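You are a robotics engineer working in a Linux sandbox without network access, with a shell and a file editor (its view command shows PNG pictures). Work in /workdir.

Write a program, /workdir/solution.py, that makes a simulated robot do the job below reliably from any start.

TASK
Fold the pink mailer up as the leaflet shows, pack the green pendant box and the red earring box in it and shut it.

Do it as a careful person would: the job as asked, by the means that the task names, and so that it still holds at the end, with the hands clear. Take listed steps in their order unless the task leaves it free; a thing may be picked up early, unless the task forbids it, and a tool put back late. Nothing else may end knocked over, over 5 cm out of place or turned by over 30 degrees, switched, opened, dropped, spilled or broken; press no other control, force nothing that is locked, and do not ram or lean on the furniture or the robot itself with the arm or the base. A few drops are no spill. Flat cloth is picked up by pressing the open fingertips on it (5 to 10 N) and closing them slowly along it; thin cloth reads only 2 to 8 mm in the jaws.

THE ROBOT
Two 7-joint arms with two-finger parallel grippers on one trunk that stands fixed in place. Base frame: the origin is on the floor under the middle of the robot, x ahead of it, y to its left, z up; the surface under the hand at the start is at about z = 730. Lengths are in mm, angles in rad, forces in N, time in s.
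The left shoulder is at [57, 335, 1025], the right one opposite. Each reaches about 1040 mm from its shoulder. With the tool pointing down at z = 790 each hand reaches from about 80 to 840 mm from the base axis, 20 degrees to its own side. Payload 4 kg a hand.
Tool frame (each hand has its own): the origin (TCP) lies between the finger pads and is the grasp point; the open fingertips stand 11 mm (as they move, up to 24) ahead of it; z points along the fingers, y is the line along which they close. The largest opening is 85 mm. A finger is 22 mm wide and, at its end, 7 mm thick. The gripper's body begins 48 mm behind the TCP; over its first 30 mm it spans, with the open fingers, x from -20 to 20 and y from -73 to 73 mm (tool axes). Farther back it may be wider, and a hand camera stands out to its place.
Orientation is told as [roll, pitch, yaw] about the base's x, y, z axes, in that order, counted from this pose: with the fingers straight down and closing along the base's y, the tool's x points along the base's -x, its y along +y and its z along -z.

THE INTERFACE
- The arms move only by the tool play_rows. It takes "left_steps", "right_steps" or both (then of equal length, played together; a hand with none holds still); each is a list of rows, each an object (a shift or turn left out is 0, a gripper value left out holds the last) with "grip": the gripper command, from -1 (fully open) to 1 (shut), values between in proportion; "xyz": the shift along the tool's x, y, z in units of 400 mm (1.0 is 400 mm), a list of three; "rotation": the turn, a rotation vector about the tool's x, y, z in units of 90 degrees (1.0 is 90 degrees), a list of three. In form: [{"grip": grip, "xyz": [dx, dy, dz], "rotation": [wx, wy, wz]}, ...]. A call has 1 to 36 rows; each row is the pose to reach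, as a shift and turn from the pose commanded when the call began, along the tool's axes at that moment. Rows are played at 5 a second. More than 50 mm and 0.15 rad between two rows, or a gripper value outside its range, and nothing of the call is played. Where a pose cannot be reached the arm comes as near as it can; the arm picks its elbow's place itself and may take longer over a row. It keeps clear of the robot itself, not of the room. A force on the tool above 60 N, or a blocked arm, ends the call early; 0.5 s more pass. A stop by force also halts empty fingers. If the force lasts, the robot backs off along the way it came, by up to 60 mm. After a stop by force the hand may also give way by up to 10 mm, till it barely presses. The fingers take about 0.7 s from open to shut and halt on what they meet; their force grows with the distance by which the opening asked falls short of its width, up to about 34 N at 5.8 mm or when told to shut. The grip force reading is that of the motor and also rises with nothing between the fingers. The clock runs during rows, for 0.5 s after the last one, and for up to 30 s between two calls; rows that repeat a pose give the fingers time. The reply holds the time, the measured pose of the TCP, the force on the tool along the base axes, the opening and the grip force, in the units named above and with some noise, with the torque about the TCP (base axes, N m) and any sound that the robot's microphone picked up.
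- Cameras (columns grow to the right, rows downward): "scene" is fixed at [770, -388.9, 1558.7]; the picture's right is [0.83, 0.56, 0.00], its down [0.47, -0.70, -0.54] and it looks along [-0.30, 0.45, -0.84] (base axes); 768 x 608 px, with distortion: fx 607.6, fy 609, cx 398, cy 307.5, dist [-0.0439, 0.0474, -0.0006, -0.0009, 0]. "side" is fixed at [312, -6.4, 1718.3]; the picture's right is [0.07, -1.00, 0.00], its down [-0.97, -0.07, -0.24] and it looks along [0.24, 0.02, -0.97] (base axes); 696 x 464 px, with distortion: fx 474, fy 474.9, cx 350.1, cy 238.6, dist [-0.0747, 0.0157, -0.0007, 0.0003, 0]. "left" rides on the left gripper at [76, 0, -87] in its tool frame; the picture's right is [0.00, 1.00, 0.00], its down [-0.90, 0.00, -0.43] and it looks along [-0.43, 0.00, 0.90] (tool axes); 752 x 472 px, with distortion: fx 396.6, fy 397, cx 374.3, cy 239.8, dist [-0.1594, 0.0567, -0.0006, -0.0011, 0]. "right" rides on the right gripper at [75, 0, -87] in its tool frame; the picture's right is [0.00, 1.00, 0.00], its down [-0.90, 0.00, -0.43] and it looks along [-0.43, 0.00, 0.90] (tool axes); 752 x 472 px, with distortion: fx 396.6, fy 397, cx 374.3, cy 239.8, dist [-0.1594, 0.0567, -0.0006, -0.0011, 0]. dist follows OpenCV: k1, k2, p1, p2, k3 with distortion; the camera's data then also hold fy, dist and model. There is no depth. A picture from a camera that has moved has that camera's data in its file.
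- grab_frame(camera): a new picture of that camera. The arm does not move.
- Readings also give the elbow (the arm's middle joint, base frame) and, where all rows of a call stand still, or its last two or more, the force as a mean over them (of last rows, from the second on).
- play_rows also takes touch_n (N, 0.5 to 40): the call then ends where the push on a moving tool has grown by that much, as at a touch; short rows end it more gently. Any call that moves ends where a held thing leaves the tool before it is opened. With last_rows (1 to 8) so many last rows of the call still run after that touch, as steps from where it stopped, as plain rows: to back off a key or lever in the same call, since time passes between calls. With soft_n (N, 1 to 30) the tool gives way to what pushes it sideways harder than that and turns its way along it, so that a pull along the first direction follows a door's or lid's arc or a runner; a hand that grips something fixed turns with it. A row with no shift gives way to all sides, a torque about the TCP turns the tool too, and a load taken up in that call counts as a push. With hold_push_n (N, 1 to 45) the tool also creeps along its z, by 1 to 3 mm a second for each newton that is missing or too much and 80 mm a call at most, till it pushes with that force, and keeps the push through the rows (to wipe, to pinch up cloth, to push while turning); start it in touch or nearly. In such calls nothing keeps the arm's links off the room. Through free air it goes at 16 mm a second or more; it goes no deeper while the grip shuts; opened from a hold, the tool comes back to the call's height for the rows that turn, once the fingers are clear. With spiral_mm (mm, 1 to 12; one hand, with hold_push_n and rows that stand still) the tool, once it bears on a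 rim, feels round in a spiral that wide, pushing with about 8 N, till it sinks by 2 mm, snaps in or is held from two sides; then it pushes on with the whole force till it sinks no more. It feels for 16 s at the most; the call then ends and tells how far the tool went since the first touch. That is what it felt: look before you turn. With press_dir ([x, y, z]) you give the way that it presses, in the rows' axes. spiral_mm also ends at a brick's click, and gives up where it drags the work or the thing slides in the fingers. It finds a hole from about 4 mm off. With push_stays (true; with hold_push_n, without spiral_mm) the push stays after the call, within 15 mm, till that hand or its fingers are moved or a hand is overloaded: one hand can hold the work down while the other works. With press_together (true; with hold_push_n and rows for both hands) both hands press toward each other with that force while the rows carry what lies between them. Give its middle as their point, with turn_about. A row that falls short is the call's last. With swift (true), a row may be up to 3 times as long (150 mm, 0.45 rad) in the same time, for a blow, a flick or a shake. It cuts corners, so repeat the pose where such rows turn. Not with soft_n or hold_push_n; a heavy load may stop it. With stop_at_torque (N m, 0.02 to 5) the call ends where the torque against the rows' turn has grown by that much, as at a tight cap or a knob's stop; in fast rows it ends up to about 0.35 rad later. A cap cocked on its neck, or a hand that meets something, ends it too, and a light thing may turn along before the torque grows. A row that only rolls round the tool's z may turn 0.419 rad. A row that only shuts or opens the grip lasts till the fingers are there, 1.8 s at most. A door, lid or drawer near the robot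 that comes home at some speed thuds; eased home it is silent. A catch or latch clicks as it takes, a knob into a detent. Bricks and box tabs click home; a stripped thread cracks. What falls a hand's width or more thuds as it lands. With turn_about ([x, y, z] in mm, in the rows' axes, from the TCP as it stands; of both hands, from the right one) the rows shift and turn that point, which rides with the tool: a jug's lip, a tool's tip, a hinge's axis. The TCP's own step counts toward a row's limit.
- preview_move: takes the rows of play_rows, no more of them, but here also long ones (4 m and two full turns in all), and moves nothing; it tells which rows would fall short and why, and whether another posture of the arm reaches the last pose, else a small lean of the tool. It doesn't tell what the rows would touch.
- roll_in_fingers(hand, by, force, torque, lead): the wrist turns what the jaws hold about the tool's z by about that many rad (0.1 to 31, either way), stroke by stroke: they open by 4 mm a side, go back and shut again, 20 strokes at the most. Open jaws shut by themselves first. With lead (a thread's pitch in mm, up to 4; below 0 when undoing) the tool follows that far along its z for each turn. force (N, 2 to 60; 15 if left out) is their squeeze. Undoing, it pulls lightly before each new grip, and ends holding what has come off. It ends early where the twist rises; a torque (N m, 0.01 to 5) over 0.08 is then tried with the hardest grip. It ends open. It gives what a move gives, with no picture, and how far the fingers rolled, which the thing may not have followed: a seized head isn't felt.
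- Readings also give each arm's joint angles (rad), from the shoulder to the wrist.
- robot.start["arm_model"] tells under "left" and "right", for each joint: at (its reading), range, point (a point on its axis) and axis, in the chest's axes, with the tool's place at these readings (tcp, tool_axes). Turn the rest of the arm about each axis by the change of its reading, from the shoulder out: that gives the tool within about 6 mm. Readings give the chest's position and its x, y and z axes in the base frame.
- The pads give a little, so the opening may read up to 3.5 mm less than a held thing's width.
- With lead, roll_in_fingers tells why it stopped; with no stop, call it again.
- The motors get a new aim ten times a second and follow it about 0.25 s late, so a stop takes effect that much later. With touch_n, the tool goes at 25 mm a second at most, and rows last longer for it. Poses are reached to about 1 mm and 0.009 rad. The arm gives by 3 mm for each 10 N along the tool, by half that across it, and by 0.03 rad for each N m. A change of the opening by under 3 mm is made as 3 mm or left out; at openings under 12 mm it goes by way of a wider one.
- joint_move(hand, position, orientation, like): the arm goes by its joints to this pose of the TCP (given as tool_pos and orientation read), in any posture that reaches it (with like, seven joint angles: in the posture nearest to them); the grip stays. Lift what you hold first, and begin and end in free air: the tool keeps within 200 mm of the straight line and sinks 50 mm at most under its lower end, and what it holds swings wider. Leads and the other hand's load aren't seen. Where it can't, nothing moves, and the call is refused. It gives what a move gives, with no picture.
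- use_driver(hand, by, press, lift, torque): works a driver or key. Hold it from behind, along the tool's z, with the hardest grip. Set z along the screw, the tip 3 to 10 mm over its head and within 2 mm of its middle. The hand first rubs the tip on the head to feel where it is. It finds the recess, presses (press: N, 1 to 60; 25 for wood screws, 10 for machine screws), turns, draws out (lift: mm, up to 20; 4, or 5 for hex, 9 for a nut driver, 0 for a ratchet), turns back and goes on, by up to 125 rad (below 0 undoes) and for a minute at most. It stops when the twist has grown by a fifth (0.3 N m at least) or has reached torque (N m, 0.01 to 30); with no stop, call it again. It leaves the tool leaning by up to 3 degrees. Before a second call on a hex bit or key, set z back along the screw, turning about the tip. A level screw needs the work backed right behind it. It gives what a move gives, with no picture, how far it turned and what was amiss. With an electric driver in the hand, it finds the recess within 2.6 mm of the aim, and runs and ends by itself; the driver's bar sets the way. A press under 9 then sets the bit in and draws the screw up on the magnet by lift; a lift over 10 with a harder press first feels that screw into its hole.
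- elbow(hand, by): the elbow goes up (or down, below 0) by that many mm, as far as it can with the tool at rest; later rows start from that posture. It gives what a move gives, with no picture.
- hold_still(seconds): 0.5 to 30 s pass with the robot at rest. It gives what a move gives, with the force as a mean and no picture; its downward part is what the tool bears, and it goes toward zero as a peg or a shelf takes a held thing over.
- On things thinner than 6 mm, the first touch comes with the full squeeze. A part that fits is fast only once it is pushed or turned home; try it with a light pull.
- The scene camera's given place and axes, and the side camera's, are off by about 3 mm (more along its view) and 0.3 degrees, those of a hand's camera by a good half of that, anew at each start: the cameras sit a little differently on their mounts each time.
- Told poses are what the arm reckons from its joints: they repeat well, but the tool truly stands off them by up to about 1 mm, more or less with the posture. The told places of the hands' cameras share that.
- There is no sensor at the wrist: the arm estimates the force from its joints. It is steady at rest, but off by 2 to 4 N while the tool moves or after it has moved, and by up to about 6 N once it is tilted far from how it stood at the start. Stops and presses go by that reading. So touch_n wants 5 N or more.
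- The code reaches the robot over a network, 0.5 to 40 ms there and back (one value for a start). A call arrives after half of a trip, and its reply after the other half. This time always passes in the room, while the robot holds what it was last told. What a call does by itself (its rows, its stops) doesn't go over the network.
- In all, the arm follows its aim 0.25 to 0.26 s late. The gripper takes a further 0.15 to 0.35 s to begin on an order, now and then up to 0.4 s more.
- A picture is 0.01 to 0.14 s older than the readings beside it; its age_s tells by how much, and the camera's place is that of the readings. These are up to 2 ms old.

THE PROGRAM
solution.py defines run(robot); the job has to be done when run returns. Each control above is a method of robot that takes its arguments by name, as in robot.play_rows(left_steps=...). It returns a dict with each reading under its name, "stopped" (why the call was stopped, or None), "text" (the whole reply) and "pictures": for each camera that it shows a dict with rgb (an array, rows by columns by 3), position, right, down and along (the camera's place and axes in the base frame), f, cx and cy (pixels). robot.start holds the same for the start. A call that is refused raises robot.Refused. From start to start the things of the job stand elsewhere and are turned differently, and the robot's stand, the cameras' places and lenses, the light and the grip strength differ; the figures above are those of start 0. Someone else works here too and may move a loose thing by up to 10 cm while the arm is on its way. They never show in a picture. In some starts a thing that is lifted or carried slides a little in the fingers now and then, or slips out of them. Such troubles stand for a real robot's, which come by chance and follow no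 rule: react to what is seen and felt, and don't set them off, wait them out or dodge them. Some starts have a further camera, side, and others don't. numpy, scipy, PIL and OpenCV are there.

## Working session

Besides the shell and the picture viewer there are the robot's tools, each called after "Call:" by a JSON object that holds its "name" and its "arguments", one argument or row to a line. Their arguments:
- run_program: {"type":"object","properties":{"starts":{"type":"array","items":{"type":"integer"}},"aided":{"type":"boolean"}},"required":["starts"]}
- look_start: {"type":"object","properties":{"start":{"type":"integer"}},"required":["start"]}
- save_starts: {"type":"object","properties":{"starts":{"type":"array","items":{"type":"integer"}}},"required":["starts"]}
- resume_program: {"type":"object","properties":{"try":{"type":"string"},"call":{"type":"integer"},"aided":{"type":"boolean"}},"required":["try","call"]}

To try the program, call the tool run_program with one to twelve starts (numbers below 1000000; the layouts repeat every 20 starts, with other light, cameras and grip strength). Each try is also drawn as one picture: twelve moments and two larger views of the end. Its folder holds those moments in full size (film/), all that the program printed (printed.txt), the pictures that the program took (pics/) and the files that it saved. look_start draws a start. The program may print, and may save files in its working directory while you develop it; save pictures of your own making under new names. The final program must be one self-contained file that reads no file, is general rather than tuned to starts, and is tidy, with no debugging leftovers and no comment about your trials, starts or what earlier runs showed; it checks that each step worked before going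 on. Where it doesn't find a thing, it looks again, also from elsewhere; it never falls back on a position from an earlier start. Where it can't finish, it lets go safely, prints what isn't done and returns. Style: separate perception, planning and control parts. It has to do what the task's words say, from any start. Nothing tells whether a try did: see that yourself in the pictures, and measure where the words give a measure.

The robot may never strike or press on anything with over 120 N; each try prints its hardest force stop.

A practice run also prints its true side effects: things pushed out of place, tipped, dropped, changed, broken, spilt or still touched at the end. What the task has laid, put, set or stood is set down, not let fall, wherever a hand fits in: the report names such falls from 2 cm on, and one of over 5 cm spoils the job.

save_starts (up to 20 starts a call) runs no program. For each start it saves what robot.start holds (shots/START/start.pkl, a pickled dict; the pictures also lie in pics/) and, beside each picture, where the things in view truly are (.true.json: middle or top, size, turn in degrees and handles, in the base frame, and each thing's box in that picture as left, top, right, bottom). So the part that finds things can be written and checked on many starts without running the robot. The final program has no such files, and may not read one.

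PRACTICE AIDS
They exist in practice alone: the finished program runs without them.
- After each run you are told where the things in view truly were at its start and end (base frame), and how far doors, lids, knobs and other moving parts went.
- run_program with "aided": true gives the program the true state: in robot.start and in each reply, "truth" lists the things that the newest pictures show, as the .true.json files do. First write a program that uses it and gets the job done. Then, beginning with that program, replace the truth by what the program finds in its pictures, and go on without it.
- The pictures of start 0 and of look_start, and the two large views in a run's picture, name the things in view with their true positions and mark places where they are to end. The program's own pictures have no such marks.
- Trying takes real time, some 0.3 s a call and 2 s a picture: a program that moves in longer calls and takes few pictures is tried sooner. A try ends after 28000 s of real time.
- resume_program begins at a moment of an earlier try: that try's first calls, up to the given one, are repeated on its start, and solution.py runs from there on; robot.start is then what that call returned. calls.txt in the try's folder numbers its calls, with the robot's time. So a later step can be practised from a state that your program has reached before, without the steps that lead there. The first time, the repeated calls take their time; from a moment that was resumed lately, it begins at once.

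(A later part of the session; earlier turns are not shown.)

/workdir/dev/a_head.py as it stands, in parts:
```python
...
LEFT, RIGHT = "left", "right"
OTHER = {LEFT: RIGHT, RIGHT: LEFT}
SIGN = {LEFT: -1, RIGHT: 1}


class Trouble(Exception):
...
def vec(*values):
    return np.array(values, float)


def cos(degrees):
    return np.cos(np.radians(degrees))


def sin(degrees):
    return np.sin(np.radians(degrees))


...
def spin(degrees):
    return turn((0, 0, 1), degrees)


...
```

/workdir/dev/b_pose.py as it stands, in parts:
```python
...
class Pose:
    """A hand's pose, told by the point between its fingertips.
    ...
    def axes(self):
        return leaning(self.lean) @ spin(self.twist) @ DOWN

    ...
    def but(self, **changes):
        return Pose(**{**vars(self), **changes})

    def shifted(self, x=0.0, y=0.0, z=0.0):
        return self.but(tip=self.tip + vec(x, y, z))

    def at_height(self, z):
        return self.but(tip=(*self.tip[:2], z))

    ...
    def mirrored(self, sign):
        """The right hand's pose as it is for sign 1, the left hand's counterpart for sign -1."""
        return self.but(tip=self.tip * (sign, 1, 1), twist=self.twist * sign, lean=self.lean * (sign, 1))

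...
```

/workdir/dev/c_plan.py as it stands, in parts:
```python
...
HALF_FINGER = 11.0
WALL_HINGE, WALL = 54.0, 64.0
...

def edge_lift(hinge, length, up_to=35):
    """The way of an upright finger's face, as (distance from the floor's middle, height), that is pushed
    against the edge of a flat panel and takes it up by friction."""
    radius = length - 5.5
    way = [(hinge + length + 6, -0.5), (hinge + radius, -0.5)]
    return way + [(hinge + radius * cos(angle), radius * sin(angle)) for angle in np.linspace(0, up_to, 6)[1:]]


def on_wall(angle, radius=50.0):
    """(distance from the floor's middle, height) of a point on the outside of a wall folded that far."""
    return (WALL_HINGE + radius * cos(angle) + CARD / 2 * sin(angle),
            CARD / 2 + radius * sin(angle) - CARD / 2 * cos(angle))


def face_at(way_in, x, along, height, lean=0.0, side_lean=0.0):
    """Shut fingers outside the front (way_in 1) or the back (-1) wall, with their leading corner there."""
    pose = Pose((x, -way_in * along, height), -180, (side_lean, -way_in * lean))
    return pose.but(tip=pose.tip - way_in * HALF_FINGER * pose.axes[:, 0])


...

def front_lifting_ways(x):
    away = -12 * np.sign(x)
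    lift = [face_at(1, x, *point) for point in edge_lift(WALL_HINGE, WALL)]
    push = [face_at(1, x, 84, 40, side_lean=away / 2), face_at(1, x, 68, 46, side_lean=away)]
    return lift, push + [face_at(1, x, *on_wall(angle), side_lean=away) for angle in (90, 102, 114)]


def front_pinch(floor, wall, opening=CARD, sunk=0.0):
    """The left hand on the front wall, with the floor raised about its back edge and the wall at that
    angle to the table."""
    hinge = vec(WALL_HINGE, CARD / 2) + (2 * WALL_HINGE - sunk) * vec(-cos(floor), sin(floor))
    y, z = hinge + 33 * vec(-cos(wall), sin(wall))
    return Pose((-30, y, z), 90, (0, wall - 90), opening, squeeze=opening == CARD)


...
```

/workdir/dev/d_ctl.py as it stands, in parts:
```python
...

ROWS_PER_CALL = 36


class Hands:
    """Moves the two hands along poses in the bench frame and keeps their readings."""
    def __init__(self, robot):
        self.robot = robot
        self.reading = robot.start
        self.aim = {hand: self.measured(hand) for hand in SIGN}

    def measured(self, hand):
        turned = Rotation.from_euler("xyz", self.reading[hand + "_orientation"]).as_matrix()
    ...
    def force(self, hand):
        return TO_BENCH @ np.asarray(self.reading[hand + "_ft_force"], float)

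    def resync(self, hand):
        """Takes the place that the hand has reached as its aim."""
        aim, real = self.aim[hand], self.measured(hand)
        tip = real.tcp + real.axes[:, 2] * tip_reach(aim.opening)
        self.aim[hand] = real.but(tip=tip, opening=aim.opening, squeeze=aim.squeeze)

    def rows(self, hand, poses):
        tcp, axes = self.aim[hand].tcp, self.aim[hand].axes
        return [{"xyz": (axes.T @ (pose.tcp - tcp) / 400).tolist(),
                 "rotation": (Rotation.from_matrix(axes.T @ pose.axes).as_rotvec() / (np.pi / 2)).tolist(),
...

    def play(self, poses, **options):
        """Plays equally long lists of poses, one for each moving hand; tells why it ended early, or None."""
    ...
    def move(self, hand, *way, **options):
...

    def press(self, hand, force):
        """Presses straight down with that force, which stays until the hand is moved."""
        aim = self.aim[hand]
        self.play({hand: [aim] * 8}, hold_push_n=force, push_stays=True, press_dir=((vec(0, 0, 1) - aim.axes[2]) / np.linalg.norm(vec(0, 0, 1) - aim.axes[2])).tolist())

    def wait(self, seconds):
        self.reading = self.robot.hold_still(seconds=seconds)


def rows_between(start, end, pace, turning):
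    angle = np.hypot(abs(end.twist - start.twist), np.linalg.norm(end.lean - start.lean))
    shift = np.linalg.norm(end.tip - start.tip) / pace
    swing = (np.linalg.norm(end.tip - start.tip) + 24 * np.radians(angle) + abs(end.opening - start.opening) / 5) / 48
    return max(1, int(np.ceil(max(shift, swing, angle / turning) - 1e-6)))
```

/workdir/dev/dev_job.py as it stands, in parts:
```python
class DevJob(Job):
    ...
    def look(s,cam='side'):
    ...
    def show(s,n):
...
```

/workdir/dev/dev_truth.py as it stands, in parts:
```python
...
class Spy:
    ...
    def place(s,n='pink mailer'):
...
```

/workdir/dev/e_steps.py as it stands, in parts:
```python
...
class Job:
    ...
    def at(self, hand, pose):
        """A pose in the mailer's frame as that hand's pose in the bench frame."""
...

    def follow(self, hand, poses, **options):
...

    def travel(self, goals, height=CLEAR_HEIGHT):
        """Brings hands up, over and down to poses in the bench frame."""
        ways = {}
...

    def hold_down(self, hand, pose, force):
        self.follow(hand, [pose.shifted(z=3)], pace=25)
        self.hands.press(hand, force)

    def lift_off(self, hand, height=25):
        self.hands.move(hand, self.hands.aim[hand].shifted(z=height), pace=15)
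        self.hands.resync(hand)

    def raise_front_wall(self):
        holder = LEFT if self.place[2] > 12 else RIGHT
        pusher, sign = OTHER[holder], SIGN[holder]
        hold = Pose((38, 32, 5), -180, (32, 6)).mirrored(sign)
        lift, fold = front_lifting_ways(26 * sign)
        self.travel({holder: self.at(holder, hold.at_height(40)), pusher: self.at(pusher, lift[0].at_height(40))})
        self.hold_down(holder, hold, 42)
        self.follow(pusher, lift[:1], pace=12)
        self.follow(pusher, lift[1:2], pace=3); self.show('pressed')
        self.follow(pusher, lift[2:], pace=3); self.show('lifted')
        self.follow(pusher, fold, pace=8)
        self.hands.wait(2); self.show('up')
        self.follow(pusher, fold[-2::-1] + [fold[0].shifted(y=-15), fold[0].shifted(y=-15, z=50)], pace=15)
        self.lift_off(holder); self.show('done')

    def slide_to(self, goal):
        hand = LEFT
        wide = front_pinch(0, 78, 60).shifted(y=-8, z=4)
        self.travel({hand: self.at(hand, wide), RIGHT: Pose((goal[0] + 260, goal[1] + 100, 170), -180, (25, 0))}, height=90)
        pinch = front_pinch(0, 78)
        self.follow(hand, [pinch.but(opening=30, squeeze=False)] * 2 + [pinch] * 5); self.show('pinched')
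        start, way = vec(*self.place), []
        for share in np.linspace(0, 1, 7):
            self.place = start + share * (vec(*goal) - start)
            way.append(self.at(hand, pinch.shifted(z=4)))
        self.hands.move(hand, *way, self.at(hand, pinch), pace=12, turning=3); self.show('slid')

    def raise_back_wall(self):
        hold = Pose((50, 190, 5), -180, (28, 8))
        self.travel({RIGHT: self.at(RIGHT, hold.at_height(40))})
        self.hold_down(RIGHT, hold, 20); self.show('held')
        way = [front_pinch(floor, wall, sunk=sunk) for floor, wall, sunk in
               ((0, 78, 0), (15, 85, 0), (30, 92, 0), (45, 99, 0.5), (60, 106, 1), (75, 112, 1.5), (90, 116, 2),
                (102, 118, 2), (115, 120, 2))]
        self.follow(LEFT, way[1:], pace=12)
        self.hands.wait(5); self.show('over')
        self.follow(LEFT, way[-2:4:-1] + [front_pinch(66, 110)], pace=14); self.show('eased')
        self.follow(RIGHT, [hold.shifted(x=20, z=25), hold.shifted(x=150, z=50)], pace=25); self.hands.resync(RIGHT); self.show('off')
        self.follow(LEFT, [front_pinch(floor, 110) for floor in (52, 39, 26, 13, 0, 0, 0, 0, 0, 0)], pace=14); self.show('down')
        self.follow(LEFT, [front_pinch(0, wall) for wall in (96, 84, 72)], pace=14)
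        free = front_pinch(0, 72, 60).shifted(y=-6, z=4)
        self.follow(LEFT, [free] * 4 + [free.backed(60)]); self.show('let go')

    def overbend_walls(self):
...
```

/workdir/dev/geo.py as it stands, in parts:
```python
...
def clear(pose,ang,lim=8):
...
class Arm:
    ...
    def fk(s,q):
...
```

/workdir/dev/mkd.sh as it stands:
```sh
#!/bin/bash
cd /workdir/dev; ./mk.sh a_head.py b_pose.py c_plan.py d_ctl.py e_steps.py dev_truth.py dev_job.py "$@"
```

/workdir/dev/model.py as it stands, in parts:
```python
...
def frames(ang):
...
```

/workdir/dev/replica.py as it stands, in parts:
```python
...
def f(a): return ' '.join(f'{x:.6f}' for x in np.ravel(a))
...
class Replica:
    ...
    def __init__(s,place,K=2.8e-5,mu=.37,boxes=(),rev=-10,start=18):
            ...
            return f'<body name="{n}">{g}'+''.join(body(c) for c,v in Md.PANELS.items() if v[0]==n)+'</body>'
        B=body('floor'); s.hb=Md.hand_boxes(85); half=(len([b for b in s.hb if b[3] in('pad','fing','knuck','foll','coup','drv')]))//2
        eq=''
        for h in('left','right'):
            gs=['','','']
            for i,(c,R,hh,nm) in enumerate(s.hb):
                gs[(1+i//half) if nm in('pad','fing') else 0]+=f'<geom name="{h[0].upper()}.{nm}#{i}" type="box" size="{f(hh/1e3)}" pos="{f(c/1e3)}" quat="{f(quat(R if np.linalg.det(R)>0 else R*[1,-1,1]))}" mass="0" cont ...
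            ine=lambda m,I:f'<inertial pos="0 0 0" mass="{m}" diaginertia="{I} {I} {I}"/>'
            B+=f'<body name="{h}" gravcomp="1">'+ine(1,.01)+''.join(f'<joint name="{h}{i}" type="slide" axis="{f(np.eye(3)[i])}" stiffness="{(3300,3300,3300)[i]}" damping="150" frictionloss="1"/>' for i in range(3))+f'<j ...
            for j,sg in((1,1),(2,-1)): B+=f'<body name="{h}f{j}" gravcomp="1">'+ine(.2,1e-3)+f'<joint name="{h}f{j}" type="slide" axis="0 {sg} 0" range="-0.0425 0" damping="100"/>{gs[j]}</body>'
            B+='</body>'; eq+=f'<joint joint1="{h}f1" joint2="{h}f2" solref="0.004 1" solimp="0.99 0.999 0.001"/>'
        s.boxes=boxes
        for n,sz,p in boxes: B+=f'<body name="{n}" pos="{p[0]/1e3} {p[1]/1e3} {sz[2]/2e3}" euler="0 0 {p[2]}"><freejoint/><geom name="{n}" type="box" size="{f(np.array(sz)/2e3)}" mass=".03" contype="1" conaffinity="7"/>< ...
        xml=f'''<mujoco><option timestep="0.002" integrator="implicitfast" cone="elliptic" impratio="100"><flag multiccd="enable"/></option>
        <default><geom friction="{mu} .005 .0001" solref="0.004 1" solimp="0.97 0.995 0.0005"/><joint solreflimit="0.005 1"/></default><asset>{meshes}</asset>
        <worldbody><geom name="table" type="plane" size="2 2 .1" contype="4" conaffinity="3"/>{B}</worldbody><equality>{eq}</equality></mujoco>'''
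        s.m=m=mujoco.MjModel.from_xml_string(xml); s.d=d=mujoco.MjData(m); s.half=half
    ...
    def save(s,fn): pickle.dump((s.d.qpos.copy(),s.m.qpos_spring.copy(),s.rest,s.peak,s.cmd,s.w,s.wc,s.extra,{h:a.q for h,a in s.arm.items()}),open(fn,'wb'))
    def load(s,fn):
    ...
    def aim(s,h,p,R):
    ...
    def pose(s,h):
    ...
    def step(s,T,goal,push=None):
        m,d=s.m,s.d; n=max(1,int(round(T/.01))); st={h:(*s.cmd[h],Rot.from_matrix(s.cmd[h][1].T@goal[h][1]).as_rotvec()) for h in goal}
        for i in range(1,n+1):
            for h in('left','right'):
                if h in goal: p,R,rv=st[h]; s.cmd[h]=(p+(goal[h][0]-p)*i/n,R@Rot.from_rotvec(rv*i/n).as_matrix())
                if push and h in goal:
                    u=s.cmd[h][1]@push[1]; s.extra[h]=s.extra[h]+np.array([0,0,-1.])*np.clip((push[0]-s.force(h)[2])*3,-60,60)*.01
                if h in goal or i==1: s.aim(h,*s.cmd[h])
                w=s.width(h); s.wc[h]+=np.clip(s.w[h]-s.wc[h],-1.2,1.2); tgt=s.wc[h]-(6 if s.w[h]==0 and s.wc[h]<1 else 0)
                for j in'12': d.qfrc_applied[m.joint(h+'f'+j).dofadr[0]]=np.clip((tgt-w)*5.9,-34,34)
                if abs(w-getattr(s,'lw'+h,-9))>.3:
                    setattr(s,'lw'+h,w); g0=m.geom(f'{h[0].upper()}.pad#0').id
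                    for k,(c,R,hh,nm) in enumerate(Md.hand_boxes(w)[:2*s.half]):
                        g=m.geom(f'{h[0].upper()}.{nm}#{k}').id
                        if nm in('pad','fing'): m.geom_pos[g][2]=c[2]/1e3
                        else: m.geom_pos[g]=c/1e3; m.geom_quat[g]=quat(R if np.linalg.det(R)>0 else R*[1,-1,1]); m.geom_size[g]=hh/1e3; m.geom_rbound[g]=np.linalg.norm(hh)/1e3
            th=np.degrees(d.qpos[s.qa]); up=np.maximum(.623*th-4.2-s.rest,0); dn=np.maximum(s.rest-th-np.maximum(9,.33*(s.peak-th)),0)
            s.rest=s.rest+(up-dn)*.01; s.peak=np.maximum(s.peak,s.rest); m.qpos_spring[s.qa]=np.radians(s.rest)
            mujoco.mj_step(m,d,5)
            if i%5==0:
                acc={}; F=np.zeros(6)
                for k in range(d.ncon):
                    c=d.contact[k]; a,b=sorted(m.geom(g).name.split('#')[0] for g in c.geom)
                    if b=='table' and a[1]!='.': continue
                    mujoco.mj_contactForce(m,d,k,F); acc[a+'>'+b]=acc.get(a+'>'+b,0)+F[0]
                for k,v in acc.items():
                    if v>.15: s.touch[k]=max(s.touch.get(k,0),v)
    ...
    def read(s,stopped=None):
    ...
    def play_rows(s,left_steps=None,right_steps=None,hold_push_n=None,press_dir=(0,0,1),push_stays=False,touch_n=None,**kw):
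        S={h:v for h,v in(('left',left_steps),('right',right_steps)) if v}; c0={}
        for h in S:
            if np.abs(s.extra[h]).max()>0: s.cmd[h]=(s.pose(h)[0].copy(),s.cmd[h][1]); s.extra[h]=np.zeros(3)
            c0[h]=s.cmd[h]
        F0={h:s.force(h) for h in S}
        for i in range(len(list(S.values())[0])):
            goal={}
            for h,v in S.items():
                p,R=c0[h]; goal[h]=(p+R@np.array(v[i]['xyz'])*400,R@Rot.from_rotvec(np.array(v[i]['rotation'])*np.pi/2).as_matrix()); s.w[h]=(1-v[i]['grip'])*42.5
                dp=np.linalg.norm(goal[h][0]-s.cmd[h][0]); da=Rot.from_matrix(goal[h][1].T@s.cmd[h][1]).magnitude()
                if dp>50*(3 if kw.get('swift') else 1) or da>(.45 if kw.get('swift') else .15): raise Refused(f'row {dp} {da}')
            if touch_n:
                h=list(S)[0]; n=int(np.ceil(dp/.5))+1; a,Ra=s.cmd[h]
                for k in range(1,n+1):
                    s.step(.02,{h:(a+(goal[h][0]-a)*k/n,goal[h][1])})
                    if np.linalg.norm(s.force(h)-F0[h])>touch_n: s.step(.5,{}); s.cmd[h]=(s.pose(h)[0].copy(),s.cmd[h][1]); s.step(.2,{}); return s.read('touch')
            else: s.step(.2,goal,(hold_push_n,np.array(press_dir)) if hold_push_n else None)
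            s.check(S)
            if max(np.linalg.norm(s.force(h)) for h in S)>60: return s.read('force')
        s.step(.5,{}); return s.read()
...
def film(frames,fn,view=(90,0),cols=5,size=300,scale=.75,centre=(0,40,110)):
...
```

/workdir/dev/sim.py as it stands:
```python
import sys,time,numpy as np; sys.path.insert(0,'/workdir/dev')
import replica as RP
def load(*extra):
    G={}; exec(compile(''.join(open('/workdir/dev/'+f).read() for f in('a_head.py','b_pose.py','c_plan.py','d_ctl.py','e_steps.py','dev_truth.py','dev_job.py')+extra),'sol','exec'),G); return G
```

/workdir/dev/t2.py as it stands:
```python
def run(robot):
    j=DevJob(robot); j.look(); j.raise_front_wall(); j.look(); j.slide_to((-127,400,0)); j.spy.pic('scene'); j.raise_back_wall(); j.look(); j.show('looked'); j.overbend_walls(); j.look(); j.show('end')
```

```bash
cd /workdir/dev; python - <<'E'
s=open('d_ctl.py').read()
a=s.index('    def press('); b=s.index('    def wait')
s=s[:a]+'''    def press(self, hand, force):
        """From just over a surface, bears on it with that force and with next to none along it."""
        self.unloaded[hand] = self.aim[hand]
        wanted = self.force(hand) + vec(0, 0, force)
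        inward = SHOULDER[hand] - self.aim[hand].tip[:2]
        shift = vec(*inward / np.linalg.norm(inward) * 0.12 * force, -2 - 0.42 * force)
        for _ in range(4):
            self.move(hand, *[self.aim[hand].shifted(*shift)] * 2, pace=8)
            shift = (self.force(hand) - wanted) * ARM_GIVE
            if np.linalg.norm(shift) < 2:
                break

    def ease(self, hand, height=0.0):
        """Ends a press and lifts the hand."""
        free = self.unloaded.pop(hand)
        self.move(hand, free, free.shifted(z=height), pace=14)

    def push_along(self, hand, poses, direction, force):
        """Follows poses while pushing that way with a steady force, then backs off."""
        self.play({hand: poses}, hold_push_n=force, press_dir=(self.aim[hand].axes.T @ direction).tolist())
        self.move(hand, self.aim[hand].shifted(*-direction * (ARM_GIVE * force + 12)), pace=10)
        self.resync(hand)

'''+s[b:]
s=s.replace('ROWS_PER_CALL = 36\n','ROWS_PER_CALL = 36\nARM_GIVE = 0.5\n').replace("for hand in SIGN}\n","for hand in SIGN}\n        self.unloaded = {}\n",1)
open('d_ctl.py','w').write(s)
s=open('a_head.py').read()
s=s.replace('SIGN = {LEFT: -1, RIGHT: 1}\n','SIGN = {LEFT: -1, RIGHT: 1}\nSHOULDER = {LEFT: np.array([-335.0, 57.0]), RIGHT: np.array([335.0, 57.0])}\n'); open('a_head.py','w').write(s)
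s=open('c_plan.py').read()
a=s.index('def edge_lift'); b=s.index('def on_wall')
s=s[:a]+'''def edge_lifts(hinge, length):
    """Two ways of an upright finger's face, as (distance from the floor's middle, height). On the first it
    is pushed against the edge of a flat panel and takes it up by friction, far enough to leave it ajar.
    On the second it meets the edge from lower down and stays under it."""
    first = [(hinge + 3 + length * cos(angle), length * sin(angle)) for angle in [0] * 6 + list(range(3, 37, 3))]
    second = [(hinge + length + 8, 0), (hinge + length - 6, 0)]
    return first, second + [(hinge + (length - 6) * cos(angle), length * sin(angle) - 12) for angle in (18, 26, 34, 42)]


'''+s[b:]
a=s.index('def front_lifting_ways'); b=s.index('def front_pinch')
s=s[:a]+'''def front_lifting_ways(x):
    away = -12 * np.sign(x)
    first, second = ([face_at(1, x, *point) for point in way] for way in edge_lifts(WALL_HINGE, WALL))
    push = [face_at(1, x, 84, 36, side_lean=away / 2), face_at(1, x, 68, 44, side_lean=away)]
    return first, second, push + [face_at(1, x, *on_wall(angle), side_lean=away) for angle in (90, 104, 118)]


'''+s[b:]
open('c_plan.py','w').write(s)
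s=open('e_steps.py').read()
a=s.index('    def hold_down'); b=s.index('    def slide_to')
s=s[:a]+'''    def hold_down(self, hand, pose, force):
        self.follow(hand, [pose.shifted(z=2)], pace=25)
        self.hands.press(hand, force)

    def lift_edge(self, hand, first, second, direction):
        self.follow(hand, first[:1], pace=12)
        self.hands.push_along(hand, [self.at(hand, pose) for pose in first], spin(self.place[2]) @ direction, 11)
        self.follow(hand, [second[0].at_height(30), second[0]], pace=15); self.show('ajar')
        self.follow(hand, second[1:], pace=4)

    def raise_front_wall(self):
        holder = LEFT if self.place[2] > 12 else RIGHT
        pusher, sign = OTHER[holder], SIGN[holder]
        hold = Pose((38, 32, 5), -180, (32, 6)).mirrored(sign)
        first, second, fold = front_lifting_ways(26 * sign)
        self.travel({holder: self.at(holder, hold.at_height(40)), pusher: self.at(pusher, second[0].at_height(40))})
        self.hold_down(holder, hold, 42); self.show('held')
        self.lift_edge(pusher, first, second, vec(0, 1, 0)); self.show('lifted')
        self.follow(pusher, fold, pace=8)
        self.hands.wait(2); self.show('up')
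        self.follow(pusher, fold[-2::-1] + [fold[0].shifted(y=-15), fold[0].shifted(y=-15, z=50)], pace=15)
        self.hands.ease(holder, 25); self.show('done')

'''+s[b:]
s=s.replace("self.follow(RIGHT, [hold.shifted(x=20, z=25), hold.shifted(x=150, z=50)], pace=25); self.hands.resync(RIGHT)","self.hands.ease(RIGHT)\n        self.follow(RIGHT, [hold.shifted(x=20, z=25), hold.shifted(x=150, z=50)], pace=25)")
s=s.replace("self.lift_off(holder)","self.hands.ease(holder, 25)")
open('e_steps.py','w').write(s)
s=open('replica.py').read()
s=s.replace('(3300,3300,3300)[i]','1800').replace('*3300','*1800').replace('damping="150" frictionloss','damping="110" frictionloss')
s=s.replace("s.extra[h]=s.extra[h]+np.array([0,0,-1.])*np.clip((push[0]-s.force(h)[2])*3,-60,60)*.01","s.extra[h]=s.extra[h]+u*np.clip((push[0]+s.force(h)@u)*2,-60,60)*.01")
s=s.replace("s.cmd[h]=(s.pose(h)[0].copy(),s.cmd[h][1]); s.extra[h]=np.zeros(3)","s.cmd[h]=(s.cmd[h][0]+s.extra[h],s.cmd[h][1]); s.extra[h]=np.zeros(3)")
open('replica.py','w').write(s)
E
cat > s1.py <<'E'
from sim import *
G=load()
r=RP.Replica((-125,426,6)); j=G['DevJob'](r); j.look(); j.raise_front_wall(); j.look(); j.slide_to((-127,400,0)); j.raise_back_wall(); j.look(); j.overbend_walls(); r.save('/tmp/a3.pkl')
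E
python s1.py; ./mkd.sh t2.py
```

```text
held  |-125 426 6  !!{'hands': 29.39}
ajar front=14 |-125 426 6 L.pad>front:11.4
lifted front=45 |-125 426 6 L.pad>front:7.2
up front=115 |-125 426 6 L.pad>front:8.3
done front=66 |-125 426 6 L.pad>front:4.4
pinched front=78 |-125 425 6 L.pad>front:70.7
slid front=77 |-127 400 -0 L.pad>front:71.1
held front=78 |-127 399 0 L.pad>front:70.1 R.pad>lid:20.5
over back=113 front=6 |-128 475 -0 tilt114 L.pad>front:76.0 R.pad>lid:25.1
eased back=66 front=43 |-128 432 -0 tilt67 L.pad>front:69.1 R.pad>lid:20.8
off back=70 front=40 |-128 428 0 tilt70 L.pad>front:75.4 R.pad>lid:16.1
down back=64 front=107 |-127 401 -0 tilt2 L.pad>front:74.1
let go front=59 |-128 399 -0 L.pad>front:70.8  !!{'l j4': 0.0}
held  |-127 399 -0  !!{'l j4': 0.02}
front over front=139 LFE=-5 RFE=-5 |-127 400 -0 L.pad>front:15.5 floor>rfrontE:64.3 floor>lfrontE:64.2 rfrontE>router:6.2 lfrontE>louter:6.2
front done front=82 |-127 400 -0 floor>rfrontE:57.0 floor>lfrontE:57.0 L.pad>front:11.7 rfrontE>router:0.3 lfrontE>louter:0.3
behind  |-127 400 -0 
in back=82 lid=5 |-127 400 -0 L.knuck>flap:0.2 L.pad>lid:1.6
back over back=139 LBE=-5 lid=2 RBE=-5 |-127 399 -0 L.pad>lid:2.5 L.pad>back:15.8 floor>rbackE:79.5 floor>lbackE:79.4 rbackE>router:7.5 lbackE>louter:7.6
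done back=81 |-127 399 -0 floor>rbackE:70.6 floor>lbackE:70.6 L.pad>back:12.6
ok
```

Call:
{"name": "run_program", "arguments": {
  "starts": [18],
  "aided": true
}}

```text
start 18: the program ran to its end; ended at 117 s after 49 calls; force stops 0; side effects: none; picture: runs/020_start18/film.png
truly, at the start (base frame, mm): pink mailer middle [426.0, 125.0, 731.0], turned -84.0 degrees; green pendant box middle [702.0, -121.0, 740.0], turned -113.0 degrees; pink mailer inside top [430.0, 125.0, 733.0], turned -84.0 degrees; red earring box middle [562.0, -76.0, 741.0], turned -82.0 degrees; pink mailer left back ear middle [500.0, 237.0, 731.0], turned to 0.0 degrees (shut 90.0, open 0.0); pink mailer back wall middle [512.0, 134.0, 731.0], turned to -0.0 degrees (shut 90.0, open 0.0); pink mailer left lid wing middle [586.0, 238.0, 731.0], turned to 0.0 degrees (shut 90.0, open 0.0); pink mailer left outer wall middle [414.0, 240.0, 731.0], turned to -0.0 degrees (shut 90.0, open 0.0); pink mailer left wall top middle [410.0, 276.0, 731.0], turned to 0.0 degrees (shut 90.0, open 0.0); pink mailer lid middle [596.0, 143.0, 731.0], turned to -0.0 degrees (shut 90.0, open 0.0); pink mailer left inner wall middle [406.0, 311.0, 731.0], turned to 0.0 degrees (shut 90.0, open 0.0); folded teal t-shirt middle [515.0, -252.0, 760.0], turned -89.0 degrees; pink mailer left front ear middle [330.0, 219.0, 731.0], turned to -0.0 degrees (shut 90.0, open 0.0); pink mailer right back ear middle [521.0, 31.0, 731.0], turned to 0.0 degrees (shut 90.0, open 0.0); pink mailer tuck flap middle [677.0, 151.0, 731.0], turned to -0.0 degrees (shut 90.0, open 0.0); pink mailer front wall middle [340.0, 116.0, 731.0], turned to 0.0 degrees (shut 90.0, open 0.0)
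truly, at the end (base frame, mm): pink mailer middle [401.0, 127.0, 732.0], turned -90.0 degrees; green pendant box middle [702.0, -121.0, 740.0], turned -113.0 degrees; pink mailer inside top [405.0, 127.0, 733.0], turned -90.0 degrees; red earring box middle [562.0, -76.0, 741.0], turned -82.0 degrees; pink mailer right wall top middle [402.0, -25.0, 731.0], turned to 0.0 degrees (shut 90.0, open 0.0); pink mailer right outer wall middle [402.0, 11.0, 732.0], turned to -0.0 degrees (shut 90.0, open 0.0); pink mailer right inner wall middle [402.0, -60.0, 732.0], turned to 0.5 degrees (shut 90.0, open 0.0); pink mailer lid middle [474.0, 128.0, 847.0], turned to 0.5 degrees (shut 90.0, open 0.0); pink mailer right front ear middle [343.0, 23.0, 762.0], turned to -4.2 degrees (shut 90.0, open 0.0); pink mailer right back ear middle [461.0, 24.0, 762.0], turned to -0.7 degrees (shut 90.0, open 0.0); pink mailer right lid wing middle [475.0, 32.0, 847.0], turned to 0.3 degrees (shut 90.0, open 0.0); pink mailer back wall middle [460.0, 128.0, 764.0], turned to 80.3 degrees (shut 90.0, open 0.0); pink mailer tuck flap middle [487.0, 128.0, 927.0], turned to 0.3 degrees (shut 90.0, open 0.0); pink mailer left lid wing middle [474.0, 224.0, 847.0], turned to 0.2 degrees (shut 90.0, open 0.0); pink mailer front wall middle [344.0, 127.0, 764.0], turned to 84.5 degrees (shut 90.0, open 0.0); pink mailer left back ear middle [460.0, 232.0, 762.0], turned to -0.7 degrees (shut 90.0, open 0.0)
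truly, parts that move: pink mailer left back ear turns from 90 (shut) to 0 (open) degrees: 0 at the start, -9.2 to 0.2 on the way, -0.7 at the end; pink mailer back wall turns from 90 (shut) to 0 (open) degrees: -0 at the start, -0.1 to 140.7 on the way, 80.3 at the end; pink mailer left lid wing turns from 90 (shut) to 0 (open) degrees: 0 at the start, 0 to 0.2 on the way, 0.2 at the end; pink mailer left outer wall turns from 90 (shut) to 0 (open) degrees: -0 at the start, -0.2 to 0.4 on the way, 0 at the end; pink mailer left wall top turns from 90 (shut) to 0 (open) degrees: 0 at the start, 0 to 0 on the way, 0 at the end; pink mailer lid turns from 90 (shut) to 0 (open) degrees: -0 at the start, -0 to 1.3 on the way, 0.5 at the end; pink mailer left inner wall turns from 90 (shut) to 0 (open) degrees: 0 at the start, 0 to 0 on the way, -0 at the end; pink mailer left front ear turns from 90 (shut) to 0 (open) degrees: -0 at the start, -16.5 to -0 on the way, -4.2 at the end
held #6 t10 L[26,-138,41|-0,1,-1] R[38,32,4|1,0,40]  |-125 426 6 
ajar #10 t18 L[26,-138,-0|2,2,2] R[38,33,4|0,1,39] front=11 |-126 427 5 
lifted #11 t22 L[27,-114,31|3,-6,3] R[38,33,4|0,1,39] front=41 |-126 427 5 
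up #13 t27 L[26,-44,46|3,-2,1] R[38,33,4|0,1,39] front=116 |-126 427 5 
done #15 t31 L[27,-110,86|0,1,-0] R[38,32,32|-1,-1,2] front=63 |-125 427 5 
pinched #18 t38 L[-28,-59,36|1,2,5] R[264,50,170|-1,-0,-0] front=78 |-125 429 5 
slid #19 t40 L[-29,-61,37|0,1,8] R[260,100,170|-1,-1,-0] front=78 |-127 401 0 
held #25 t46 L[-29,-61,36|2,-0,7] R[50,190,5|2,-2,19] front=78 |-127 401 0 
over #27 t57 L[-30,117,132|-1,6,13] R[50,191,4|2,1,19] back=113 front=8 |-128 477 0 tilt113 
eased #28 t59 L[-31,20,132|0,1,2] R[50,191,4|2,1,19] back=63 front=48 |-129 432 0 tilt63 
off #30 t63 L[-30,21,131|1,1,1] R[200,189,55|-3,-1,0] back=62 front=48 |-128 433 0 tilt63 
down #31 t66 L[-29,-42,35|-1,2,8] R[200,190,55|-2,-1,1] back=54 front=110 |-127 400 0 
let go #33 t70 L[-29,-88,94|3,2,0] R[200,190,55|-2,-1,2] back=53 front=54 |-128 402 0 
looked #34 t70 L[-28,-90,94|3,2,0] R[201,188,55|-2,-1,2] back=53 front=54 |-128 402 0 
held #38 t79 L[46,-131,30|-0,1,-1] R[143,-2,7|-0,-1,47] back=53 front=54 |-128 402 0 
front over #40 t90 L[45,-26,31|2,-5,7] R[142,-3,7|1,-2,46] back=53 front=144 LFE=-16 RFE=-16 |-128 402 0 
front done #41 t92 L[45,-80,91|2,1,-2] R[142,-3,7|1,-2,46] back=53 front=84 LFE=-4 RFE=-4 |-128 402 0 
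behind #42 t96 L[45,227,150|1,1,-1] R[142,-3,7|1,-2,46] back=53 front=84 LFE=-4? RFE=-4 |-128 402 0 
in #43 t101 L[46,76,83|1,3,-2] R[142,-2,7|1,-2,46] back=83 front=84 LFE=-4? RFE=-4 |-128 402 0 
back over #45 t111 L[45,28,33|1,7,2] R[142,-2,7|1,-2,46] back=141 front=84 LBE=-9 LFE=-4? RBE=-9 RFE=-4 |-128 401 1 
  #47 play_rows: stopped in row 4 (right hand): the held thing left the tool; the commanded pose is now the measured  
done #48 t117 L[46,101,55|2,2,-1] R[143,0,35|0,-0,0] back=80 front=84 LFE=-4? RFE=-4 |-127 401 0 
end #49 t117 L[45,102,55|2,2,-1] R[142,1,35|0,-0,0] back=80 front=84 LFE=-4? RFE=-4 |-127 401 0
```

```bash
cd /workdir/dev
sed -n 1,60p model.py; sed -n 1,61p geo.py | grep -n "def " 
```

```text
import numpy as np
from scipy.spatial.transform import Rotation as Rot
def V(*a): return np.array(a,float)
def unit(v): return np.asarray(v,float)/np.linalg.norm(v)
def turn(axis,deg): return Rot.from_rotvec(unit(axis)*np.radians(deg)).as_matrix()
X_,Y_,Z_=np.eye(3)
MID=1.3
def sym(half): return half+[(-x,y) for x,y in reversed(half) if x]
def build_panels():
    P={'floor':(None,None,None,sym([(83,-54),(83,54)])),
       'front':('floor',(0,-54),(-1,0),sym([(0,-108),(7,-111),(10,-118),(80,-118),(80,-54)])),
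       'back':('floor',(0,54),(1,0),sym([(80,54),(80,119)])),
       'lid':('back',(0,119),(1,0),sym([(71.5,119),(71.5,223.6)])),
       'flap':('lid',(0,223.6),(1,0),sym([(66.5,223.6),(66.5,261),(64,271),(57,278),(47,280.5)]))}
    side={'front ear':('front',80,[(80,-57),(80,-116),(105,-115),(128,-101),(128,-61),(124,-57)]),
          'back ear':('back',80,[(80,57),(124,57),(128,61),(128,102),(105,116),(80,117)]),
          'outer':('floor',83,[(83,-55),(148.2,-55),(148.2,55),(83,55)]),
          'top':('outer',148.2,[(148.2,-51),(155,-51),(155,51),(148.2,51)]),
          'inner':('top',155,[(155,-51),(217.5,-48),(217.5,48),(155,51)]),
          'wing':('lid',71.5,[(71.5,121.5),(84,123),(95,128),(105,136),(115,147),(126.5,165),(126.5,196),(71.5,217)])}
    for s,sn in((1,'right'),(-1,'left')):
        for n,(par,x,poly) in side.items():
            poly=[(s*a,b) for a,b in poly][::s]
            P[f'{sn} {n}']=(par if par in P else f'{sn} {par}',(s*x,0),(0,-s),poly)
    return P
PANELS=build_panels()
def frames(ang):
    T={}
    for n,(par,piv,ax,poly) in PANELS.items():
        if par is None: T[n]=(np.eye(3),np.zeros(3)); continue
        R=turn(V(*ax,0),ang.get(n,0.)); p=V(*piv,MID); Rp,tp=T[par]
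        T[n]=(Rp@R,Rp@(p-R@p)+tp)
    return T
def on(ang,n,x,y,z=MID):
    R,t=frames(ang)[n]; return R@V(x,y,z)+t
def tip_reach(w): return 24-56.9+np.sqrt(57.15**2-(w/2-5.7)**2)
def hand_boxes(w):
    """list of (centre, R, half) in the tool frame"""
    t=tip_reach(w); out=[]; I=np.eye(3)
    def box(x0,x1,y0,y1,z0,z1,name): out.append((V((x0+x1)/2,(y0+y1)/2,(z0+z1)/2),I,np.abs(V(x1-x0,y1-y0,z1-z0))/2,name))
    def link(a,b,r,hx,name):
        a=V(0,*a);b=V(0,*b);d=unit(b-a); out.append(((a+b)/2,np.column_stack([X_,np.cross(d,X_),d]),V(hx,r,np.linalg.norm(b-a)/2+r*.8),name))
    for s in(1,-1):
        h=w/2
        box(-11,11,s*h,s*(h+6.8),t-37.5,t,'pad'); box(-7.5,7.5,s*(h+6.5),s*(h+13),t-45,t-6,'fing')
        A=(s*(h+7),t-46); Bq=(s*(h+24),t-51.5); C=(s*(56+9*np.sqrt(w/85)),-67-25*w/85)
        link(A,(s*12.7,-83),6.5,19.5,'knuck'); link(A,Bq,6,13,'foll'); link(Bq,C,6,13.5,'coup'); link(C,(s*31,-90),6,9,'drv')
    box(-15,15,-20,20,-75,-49,'palm'); box(-16,16,-41,41,-100,-72,'palm')
    for a in(0,30,60):
        out.append((V(0,0,-215),turn(Z_,a),V(32,32,118),'body'))
    box(-58,-30,-18,18,-125,-82,'block')
    out.append((V(82,0,-100),turn(Y_,-25.5),V(15,16,15),'cam')); out.append((V(55,0,-115),turn(Y_,-25.5),V(22,6,5),'cam'))
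    box(36,78,-45,45,-182,-132,'vis')
    return out
7:def hand_pts(w):
15:def poly_sd(poly,q):
20:def world_pts(pose):
22:def clear(pose,ang,lim=8):
38:def hand_gap(a,b):
40:def render(ang,hands,views=((0,0),(90,0),(0,90),(35,30)),size=380,scale=.8,centre=(0,20,100)):
```

```bash
cd /workdir/dev; cat >> c_plan.py <<'E'


def floor_hold(x=-45):
    """The left hand's shut fingers on the floor, away from the right side."""
    return Pose((x, -4, 4), -90, (-12, 0))


def ear_way(way_in):
    """The right hand's way round the hinge of the front (way_in 1) or the back (-1) ear."""
    way = []
    for angle in np.arange(-20, 151, 17):
        x, y = vec(80, -56) + 33 * vec(cos(angle), sin(angle)) + np.hypot(7 * sin(angle), 12 * cos(angle)) * vec(sin(angle), -cos(angle))
        swing = np.interp(angle, (60, 150), (-12, 6) if way_in > 0 else (0, 10))
        way.append(Pose((x, way_in * y, 12), 0, (42, way_in * swing)))
    return way


SIDE_Y = -4.0


def straddle(inner, outer):
    """The right hand with its pads' ends at these two points (x, z)."""
    across = vec(*inner) - vec(*outer)
    x, z = (vec(*inner) + vec(*outer)) / 2
    return Pose((x, SIDE_Y, z), 0, (np.degrees(np.arctan2(across[1], -across[0])), -3), np.linalg.norm(across))


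def side_lifting_ways():
    def face(x, z):
        return Pose((x + HALF_FINGER, 0, z), -90)
    first, second = ([face(*point) for point in way] for way in edge_lifts(152, 65))
    return first, second + [face(180, 40), face(165, 52), face(145, 64), face(120, 74)]
E
cat >> e_steps.py <<'E'

    def fold_ears(self, hand):
        sign = SIGN[hand]
        hold = floor_hold().mirrored(sign)
        front, back = ([pose.mirrored(sign) for pose in ear_way(way_in)] for way_in in (1, -1))
        self.travel({OTHER[hand]: self.at(OTHER[hand], hold.at_height(90))}, height=260)
        self.travel({hand: self.at(hand, front[0].at_height(40))}, height=110)
        self.hold_down(OTHER[hand], hold, 30); self.show('held')
        for way in (front, back):
            self.follow(hand, [way[0].shifted(x=35 * sign, z=12)], pace=30)
            self.follow(hand, way, pace=10)
            self.hands.wait(5); self.show('over')
            self.follow(hand, way[-2:4:-1] + [way[5].shifted(x=45 * sign, z=12)], pace=16); self.show('ear')
        self.hands.ease(OTHER[hand], 90)
E
cat > s2.py <<'E'
from sim import *
G=load(); globals().update({k:v for k,v in G.items() if not k.startswith('__')})
r=RP.Replica((-125,426,6)); r.load('/tmp/a3.pkl'); j=DevJob(r); j.look()
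j.follow(LEFT,[face_at(-1,45,130,80,side_lean=-12,lean=25),face_at(-1,45,200,260,side_lean=-12)]); j.follow(RIGHT,[Pose((240,0,110),-180,(27,0))]); j.show('x')
j.fold_ears(RIGHT); r.save('/tmp/a4.pkl'); RP.film(j.frames[-4:],'/workdir/view/f.png',view=(60,35),cols=4,centre=(40,0,90))
E
python s2.py
```

```text
x back=81 front=82 |-127 399 -0 
held  |-127 399 -0 L.pad>floor:30.0  !!{'r j4': 0.0}
over front=76 RFE=144 |-128 398 -1 R.pad>rfrontE:11.6 R.fing>rfrontE:5.4  !!{'r ik': 18.44, 'r j4': 0.0}
ear front=82 RFE=85 |-128 398 -1 L.pad>floor:30.0 R.pad>rfrontE:4.5 R.fing>rfrontE:0.9
over back=75 RBE=144 |-129 400 0 R.coup>rwing:6.0 R.pad>rbackE:10.5 L.coup>lwing:0.5 R.fing>rbackE:4.9
ear back=82 RBE=85 |-129 400 0 L.pad>floor:30.0 R.pad>rbackE:3.1
```

```bash
cd /workdir/dev; python - <<'E'
import geo,numpy as np
np.set_printoptions(precision=2,suppress=True,linewidth=150)
a=geo.Arm('right',18); print(a.rng.T)
for q4 in(a.rng[3,0],.5,1,1.5,2,a.rng[3,1]):
    q=a.at.copy(); q[3]=q4; c,R,A,P=a.fk(q); print(round(q4,2),np.linalg.norm(P[5]-P[1]).round(),np.linalg.norm(P[5]-c).round(),P[1])
E
python - <<'E'
import json,glob
for s in range(20):
    T={}
    for f in glob.glob(f'/workdir/shots/{s}/pics/*.true.json'):
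        d=json.load(open(f)); d=d['things'] if isinstance(d,dict) else d
        for t in d: T[t['name']]=t
    g=lambda n:(T[n].get('centre') or T[n].get('middle'))[:2]+[T[n].get('yaw')] if n in T else None
    sh=g('folded teal t-shirt')
    print(s,g('pink mailer'),'edge',sh and sh[0]-215,'shy',sh and sh[1],g('green pendant box'),g('red earring box'))
E
```

```text
[[-3.05 -2.2  -3.05  0.03 -3.05 -2.04 -3.05]
 [ 3.05  2.2   3.05  2.53  3.05  2.04  3.05]]
0.03 735.0 310.0 [  59.6 -335.4 1024.8]
0.5 712.0 310.0 [  59.6 -335.4 1024.8]
1 645.0 310.0 [  59.6 -335.4 1024.8]
1.5 540.0 310.0 [  59.6 -335.4 1024.8]
2 404.0 310.0 [  59.6 -335.4 1024.8]
2.53 240.0 310.0 [  59.6 -335.4 1024.8]
0 [476.0, 122.0, -134.0] edge 308.0 shy -298.0 [685.0, -175.0, -107.0] [548.0, -150.0, -92.0]
1 [406.0, 69.0, -117.0] edge 258.0 shy -298.0 [649.0, -180.0, -78.0] [519.0, -159.0, -90.0]
2 [532.0, 44.0, -85.0] edge 358.0 shy -348.0 [741.0, -230.0, -79.0] [640.0, -184.0, -93.0]
3 [339.0, 101.0, -75.0] edge 200.0 shy -302.0 [572.0, -133.0, -82.0] [485.0, -147.0, -80.0]
4 [383.0, 232.0, -106.0] edge None shy None [606.0, 4.0, -99.0] [485.0, -1.0, -95.0]
5 [342.0, 219.0, -117.0] edge 208.0 shy -198.0 [581.0, -44.0, -64.0] [498.0, -37.0, -88.0]
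6 [354.0, -13.0, -100.0] edge 208.0 shy -348.0 [598.0, -216.0, -80.0] [469.0, -209.0, -90.0]
7 [438.0, 137.0, -69.0] edge 308.0 shy -248.0 [657.0, -90.0, -118.0] [570.0, -110.0, -89.0]
8 [495.0, 283.0, -97.0] edge None shy None [681.0, -1.0, -87.0] [580.0, 16.0, -99.0]
9 [467.0, 170.0, -85.0] edge 358.0 shy -248.0 [726.0, -92.0, -112.0] [585.0, -79.0, -104.0]
10 [558.0, 21.0, -47.0] edge 358.0 shy -348.0 [735.0, -231.0, -74.0] [597.0, -199.0, -96.0]
11 [323.0, 48.0, -70.0] edge 208.0 shy -298.0 [593.0, -145.0, -99.0] [503.0, -140.0, -106.0]
12 [411.0, 173.0, -97.0] edge 258.0 shy -148.0 [640.0, -37.0, -65.0] [519.0, -9.0, -90.0]
13 [385.0, 91.0, -105.0] edge 258.0 shy -298.0 [627.0, -141.0, -95.0] [492.0, -140.0, -72.0]
14 [411.0, 156.0, -110.0] edge 258.0 shy -248.0 [628.0, -97.0, -84.0] [542.0, -78.0, -119.0]
15 [429.0, 189.0, -119.0] edge 258.0 shy -248.0 [641.0, -97.0, -109.0] [490.0, -102.0, -91.0]
16 [543.0, 122.0, -102.0] edge None shy None [735.0, -193.0, -95.0] [609.0, -150.0, -97.0]
17 [368.0, 122.0, -120.0] edge 258.0 shy -298.0 [641.0, -136.0, -96.0] [502.0, -151.0, -109.0]
18 [426.0, 125.0, -84.0] edge 300.0 shy -252.0 [702.0, -121.0, -113.0] [562.0, -76.0, -82.0]
19 [361.0, 264.0, -111.0] edge None shy None [603.0, 29.0, -83.0] [494.0, 23.0, -90.0]
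```

```bash
cd /workdir/dev; python - <<'E'
s=open('c_plan.py').read()
s=s.replace("Pose((x, -4, 4), -90, (-12, 0))","Pose((x, -8, 4), -90, (-12, -2))")
s=s.replace("""        swing = np.interp(angle, (60, 150), (-12, 6) if way_in > 0 else (0, 10))
        way.append(Pose((x, way_in * y, 12), 0, (42, way_in * swing)))""","""        swing = np.interp(angle, (20, 150), (4, 8) if way_in > 0 else (0, 12))
        way.append(Pose((x, way_in * y, 14), 0, (48, way_in * swing)))""")
s+='''

def rolling_way():
    """The right hand's way from outside the half-raised side until its open fingers straddle it."""
    return [straddle(inner, outer) for inner, outer in (
        ((190, 100), (215, 35)), ((140, 92), (160, 28)), ((105, 98), (122, 26)), ((78, 98), (98, 26)),
        ((52, 90), (90, 28)), ((36, 72), (88, 28)), ((34, 56), (88, 28)), ((42, 42), (88, 28)), ((54, 33), (87, 28)),
        ((64, 30), (86, 28)))]
'''
open('c_plan.py','w').write(s)
E
cat >> e_steps.py <<'E'

    def fold_side(self, hand):
        sign = SIGN[hand]
        hold = floor_hold().mirrored(sign)
        first, second, roll = ([pose.mirrored(sign) for pose in way] for way in (*side_lifting_ways(), rolling_way()))
        self.travel({OTHER[hand]: self.at(OTHER[hand], hold.at_height(90))}, height=150)
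        self.travel({hand: self.at(hand, second[0].at_height(40))}, height=150)
        self.hold_down(OTHER[hand], hold, 42); self.show('held')
        self.lift_edge(hand, first, second[:6], vec(-sign, 0, 0)); self.show('lifted')
        for p in second[6:]: self.follow(hand, [p], pace=8); self.show('push')
        self.follow(hand, [second[-1].shifted(x=110 * sign, z=30)], pace=20); self.show('set')
        self.follow(hand, [roll[0].shifted(x=40 * sign), roll[0]], pace=20); self.show('ready')
        for p in roll[1:]: self.follow(hand, [p], pace=8); self.show('roll')
        self.follow(hand, [roll[-1].but(tip=(80 * sign, SIDE_Y, 28), lean=(3 * sign, -3), opening=9, squeeze=True)] * 6); self.show('squeezed')
E
cat > s2.py <<'E'
from sim import *
G=load(); globals().update({k:v for k,v in G.items() if not k.startswith('__')})
r=RP.Replica((-125,426,6)); r.load('/tmp/a3.pkl'); j=DevJob(r); j.look()
j.follow(LEFT,[face_at(-1,45,130,80,side_lean=-12,lean=25),face_at(-1,45,200,260,side_lean=-12)]); j.follow(RIGHT,[Pose((240,0,110),-180,(27,0))]); j.show('x')
j.fold_ears(RIGHT); r.save('/tmp/a4.pkl'); j.look(); j.frames.clear(); j.fold_side(RIGHT); RP.film(j.frames[2:],'/workdir/view/f.png',view=(0,0),cols=6,size=250,centre=(90,0,110))
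E
python s2.py
```

```text
x back=81 front=82 |-127 399 -0 
held  |-127 399 -0 L.pad>floor:30.0
over front=75 RFE=144 |-128 399 -0 R.pad>rfrontE:11.5
ear front=82 RFE=85 |-128 399 -0 L.pad>floor:30.0 R.pad>rfrontE:3.0
over back=76 RBE=140 |-129 400 1 R.pad>rbackE:9.9
ear back=82 RBE=83 |-129 400 1 L.pad>floor:30.0 R.pad>rbackE:3.0
held  |-129 400 1 
ajar RI=8 RT=3 |-129 400 1 R.pad>rinner:10.7
lifted RI=24 RO=2 RT=21 |-129 400 1 R.pad>table:5.4 R.pad>rinner:9.2
push RI=27 RO=11 RT=26 |-129 400 1 R.pad>rinner:2.7
push RI=29 RO=18 RT=29 |-129 400 1 R.pad>rinner:1.0
push RI=31 RO=27 RT=32 |-129 400 1 R.pad>rinner:0.9
push RI=35 RO=42 RT=41 |-129 400 1 R.pad>rinner:3.4
set RI=16 RO=17 RT=18 |-129 400 1 R.pad>rinner:1.8
ready  |-129 400 1 
roll  |-129 400 1 
roll RO=33 |-129 400 1 R.pad>rtop:0.8 R.pad>router:1.1
roll RI=30 RO=41 RT=3 |-132 400 1 L.pad>floor:62.7 R.pad>router:24.4 R.knuck>rinner:30.2
roll RI=39 RO=52 |-133 400 1 R.pad>router:26.5 R.knuck>rinner:25.4
roll RI=49 RO=56 RT=10 |-133 400 1 R.pad>router:29.5 R.knuck>rinner:27.4
roll back=81 RI=64 RO=62 |-134 400 2 R.knuck>rinner:73.6
roll RT=10 |-134 400 2 R.pad>router:21.7 R.pad>rtop:49.3 R.knuck>rinner:74.4  !!{'hands': 30.44}
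roll RI=59 RT=20 |-134 400 2 R.pad>router:18.1 R.pad>rtop:52.9 R.knuck>rinner:72.7  !!{'hands': 28.81}
roll back=82 RI=53 RO=59 RT=26 |-134 400 2 R.pad>router:15.4 R.pad>rtop:53.9 R.knuck>rinner:71.3  !!{'hands': 30.7}
  #44 play_rows: force 
squeezed back=81 RBE=86 RFE=87 RI=4 RO=76 RT=10 |-134 400 2 R.pad>router:19.2 R.pad>rtop:57.2 R.knuck>rinner:68.0 R.palm>rinner:66.9 rfrontE>router:10.0 R.pad>rfrontE:9.8 rbackE>router:0.2 R.foll>rinner:16.3  !!{'hands': 33.57}
```

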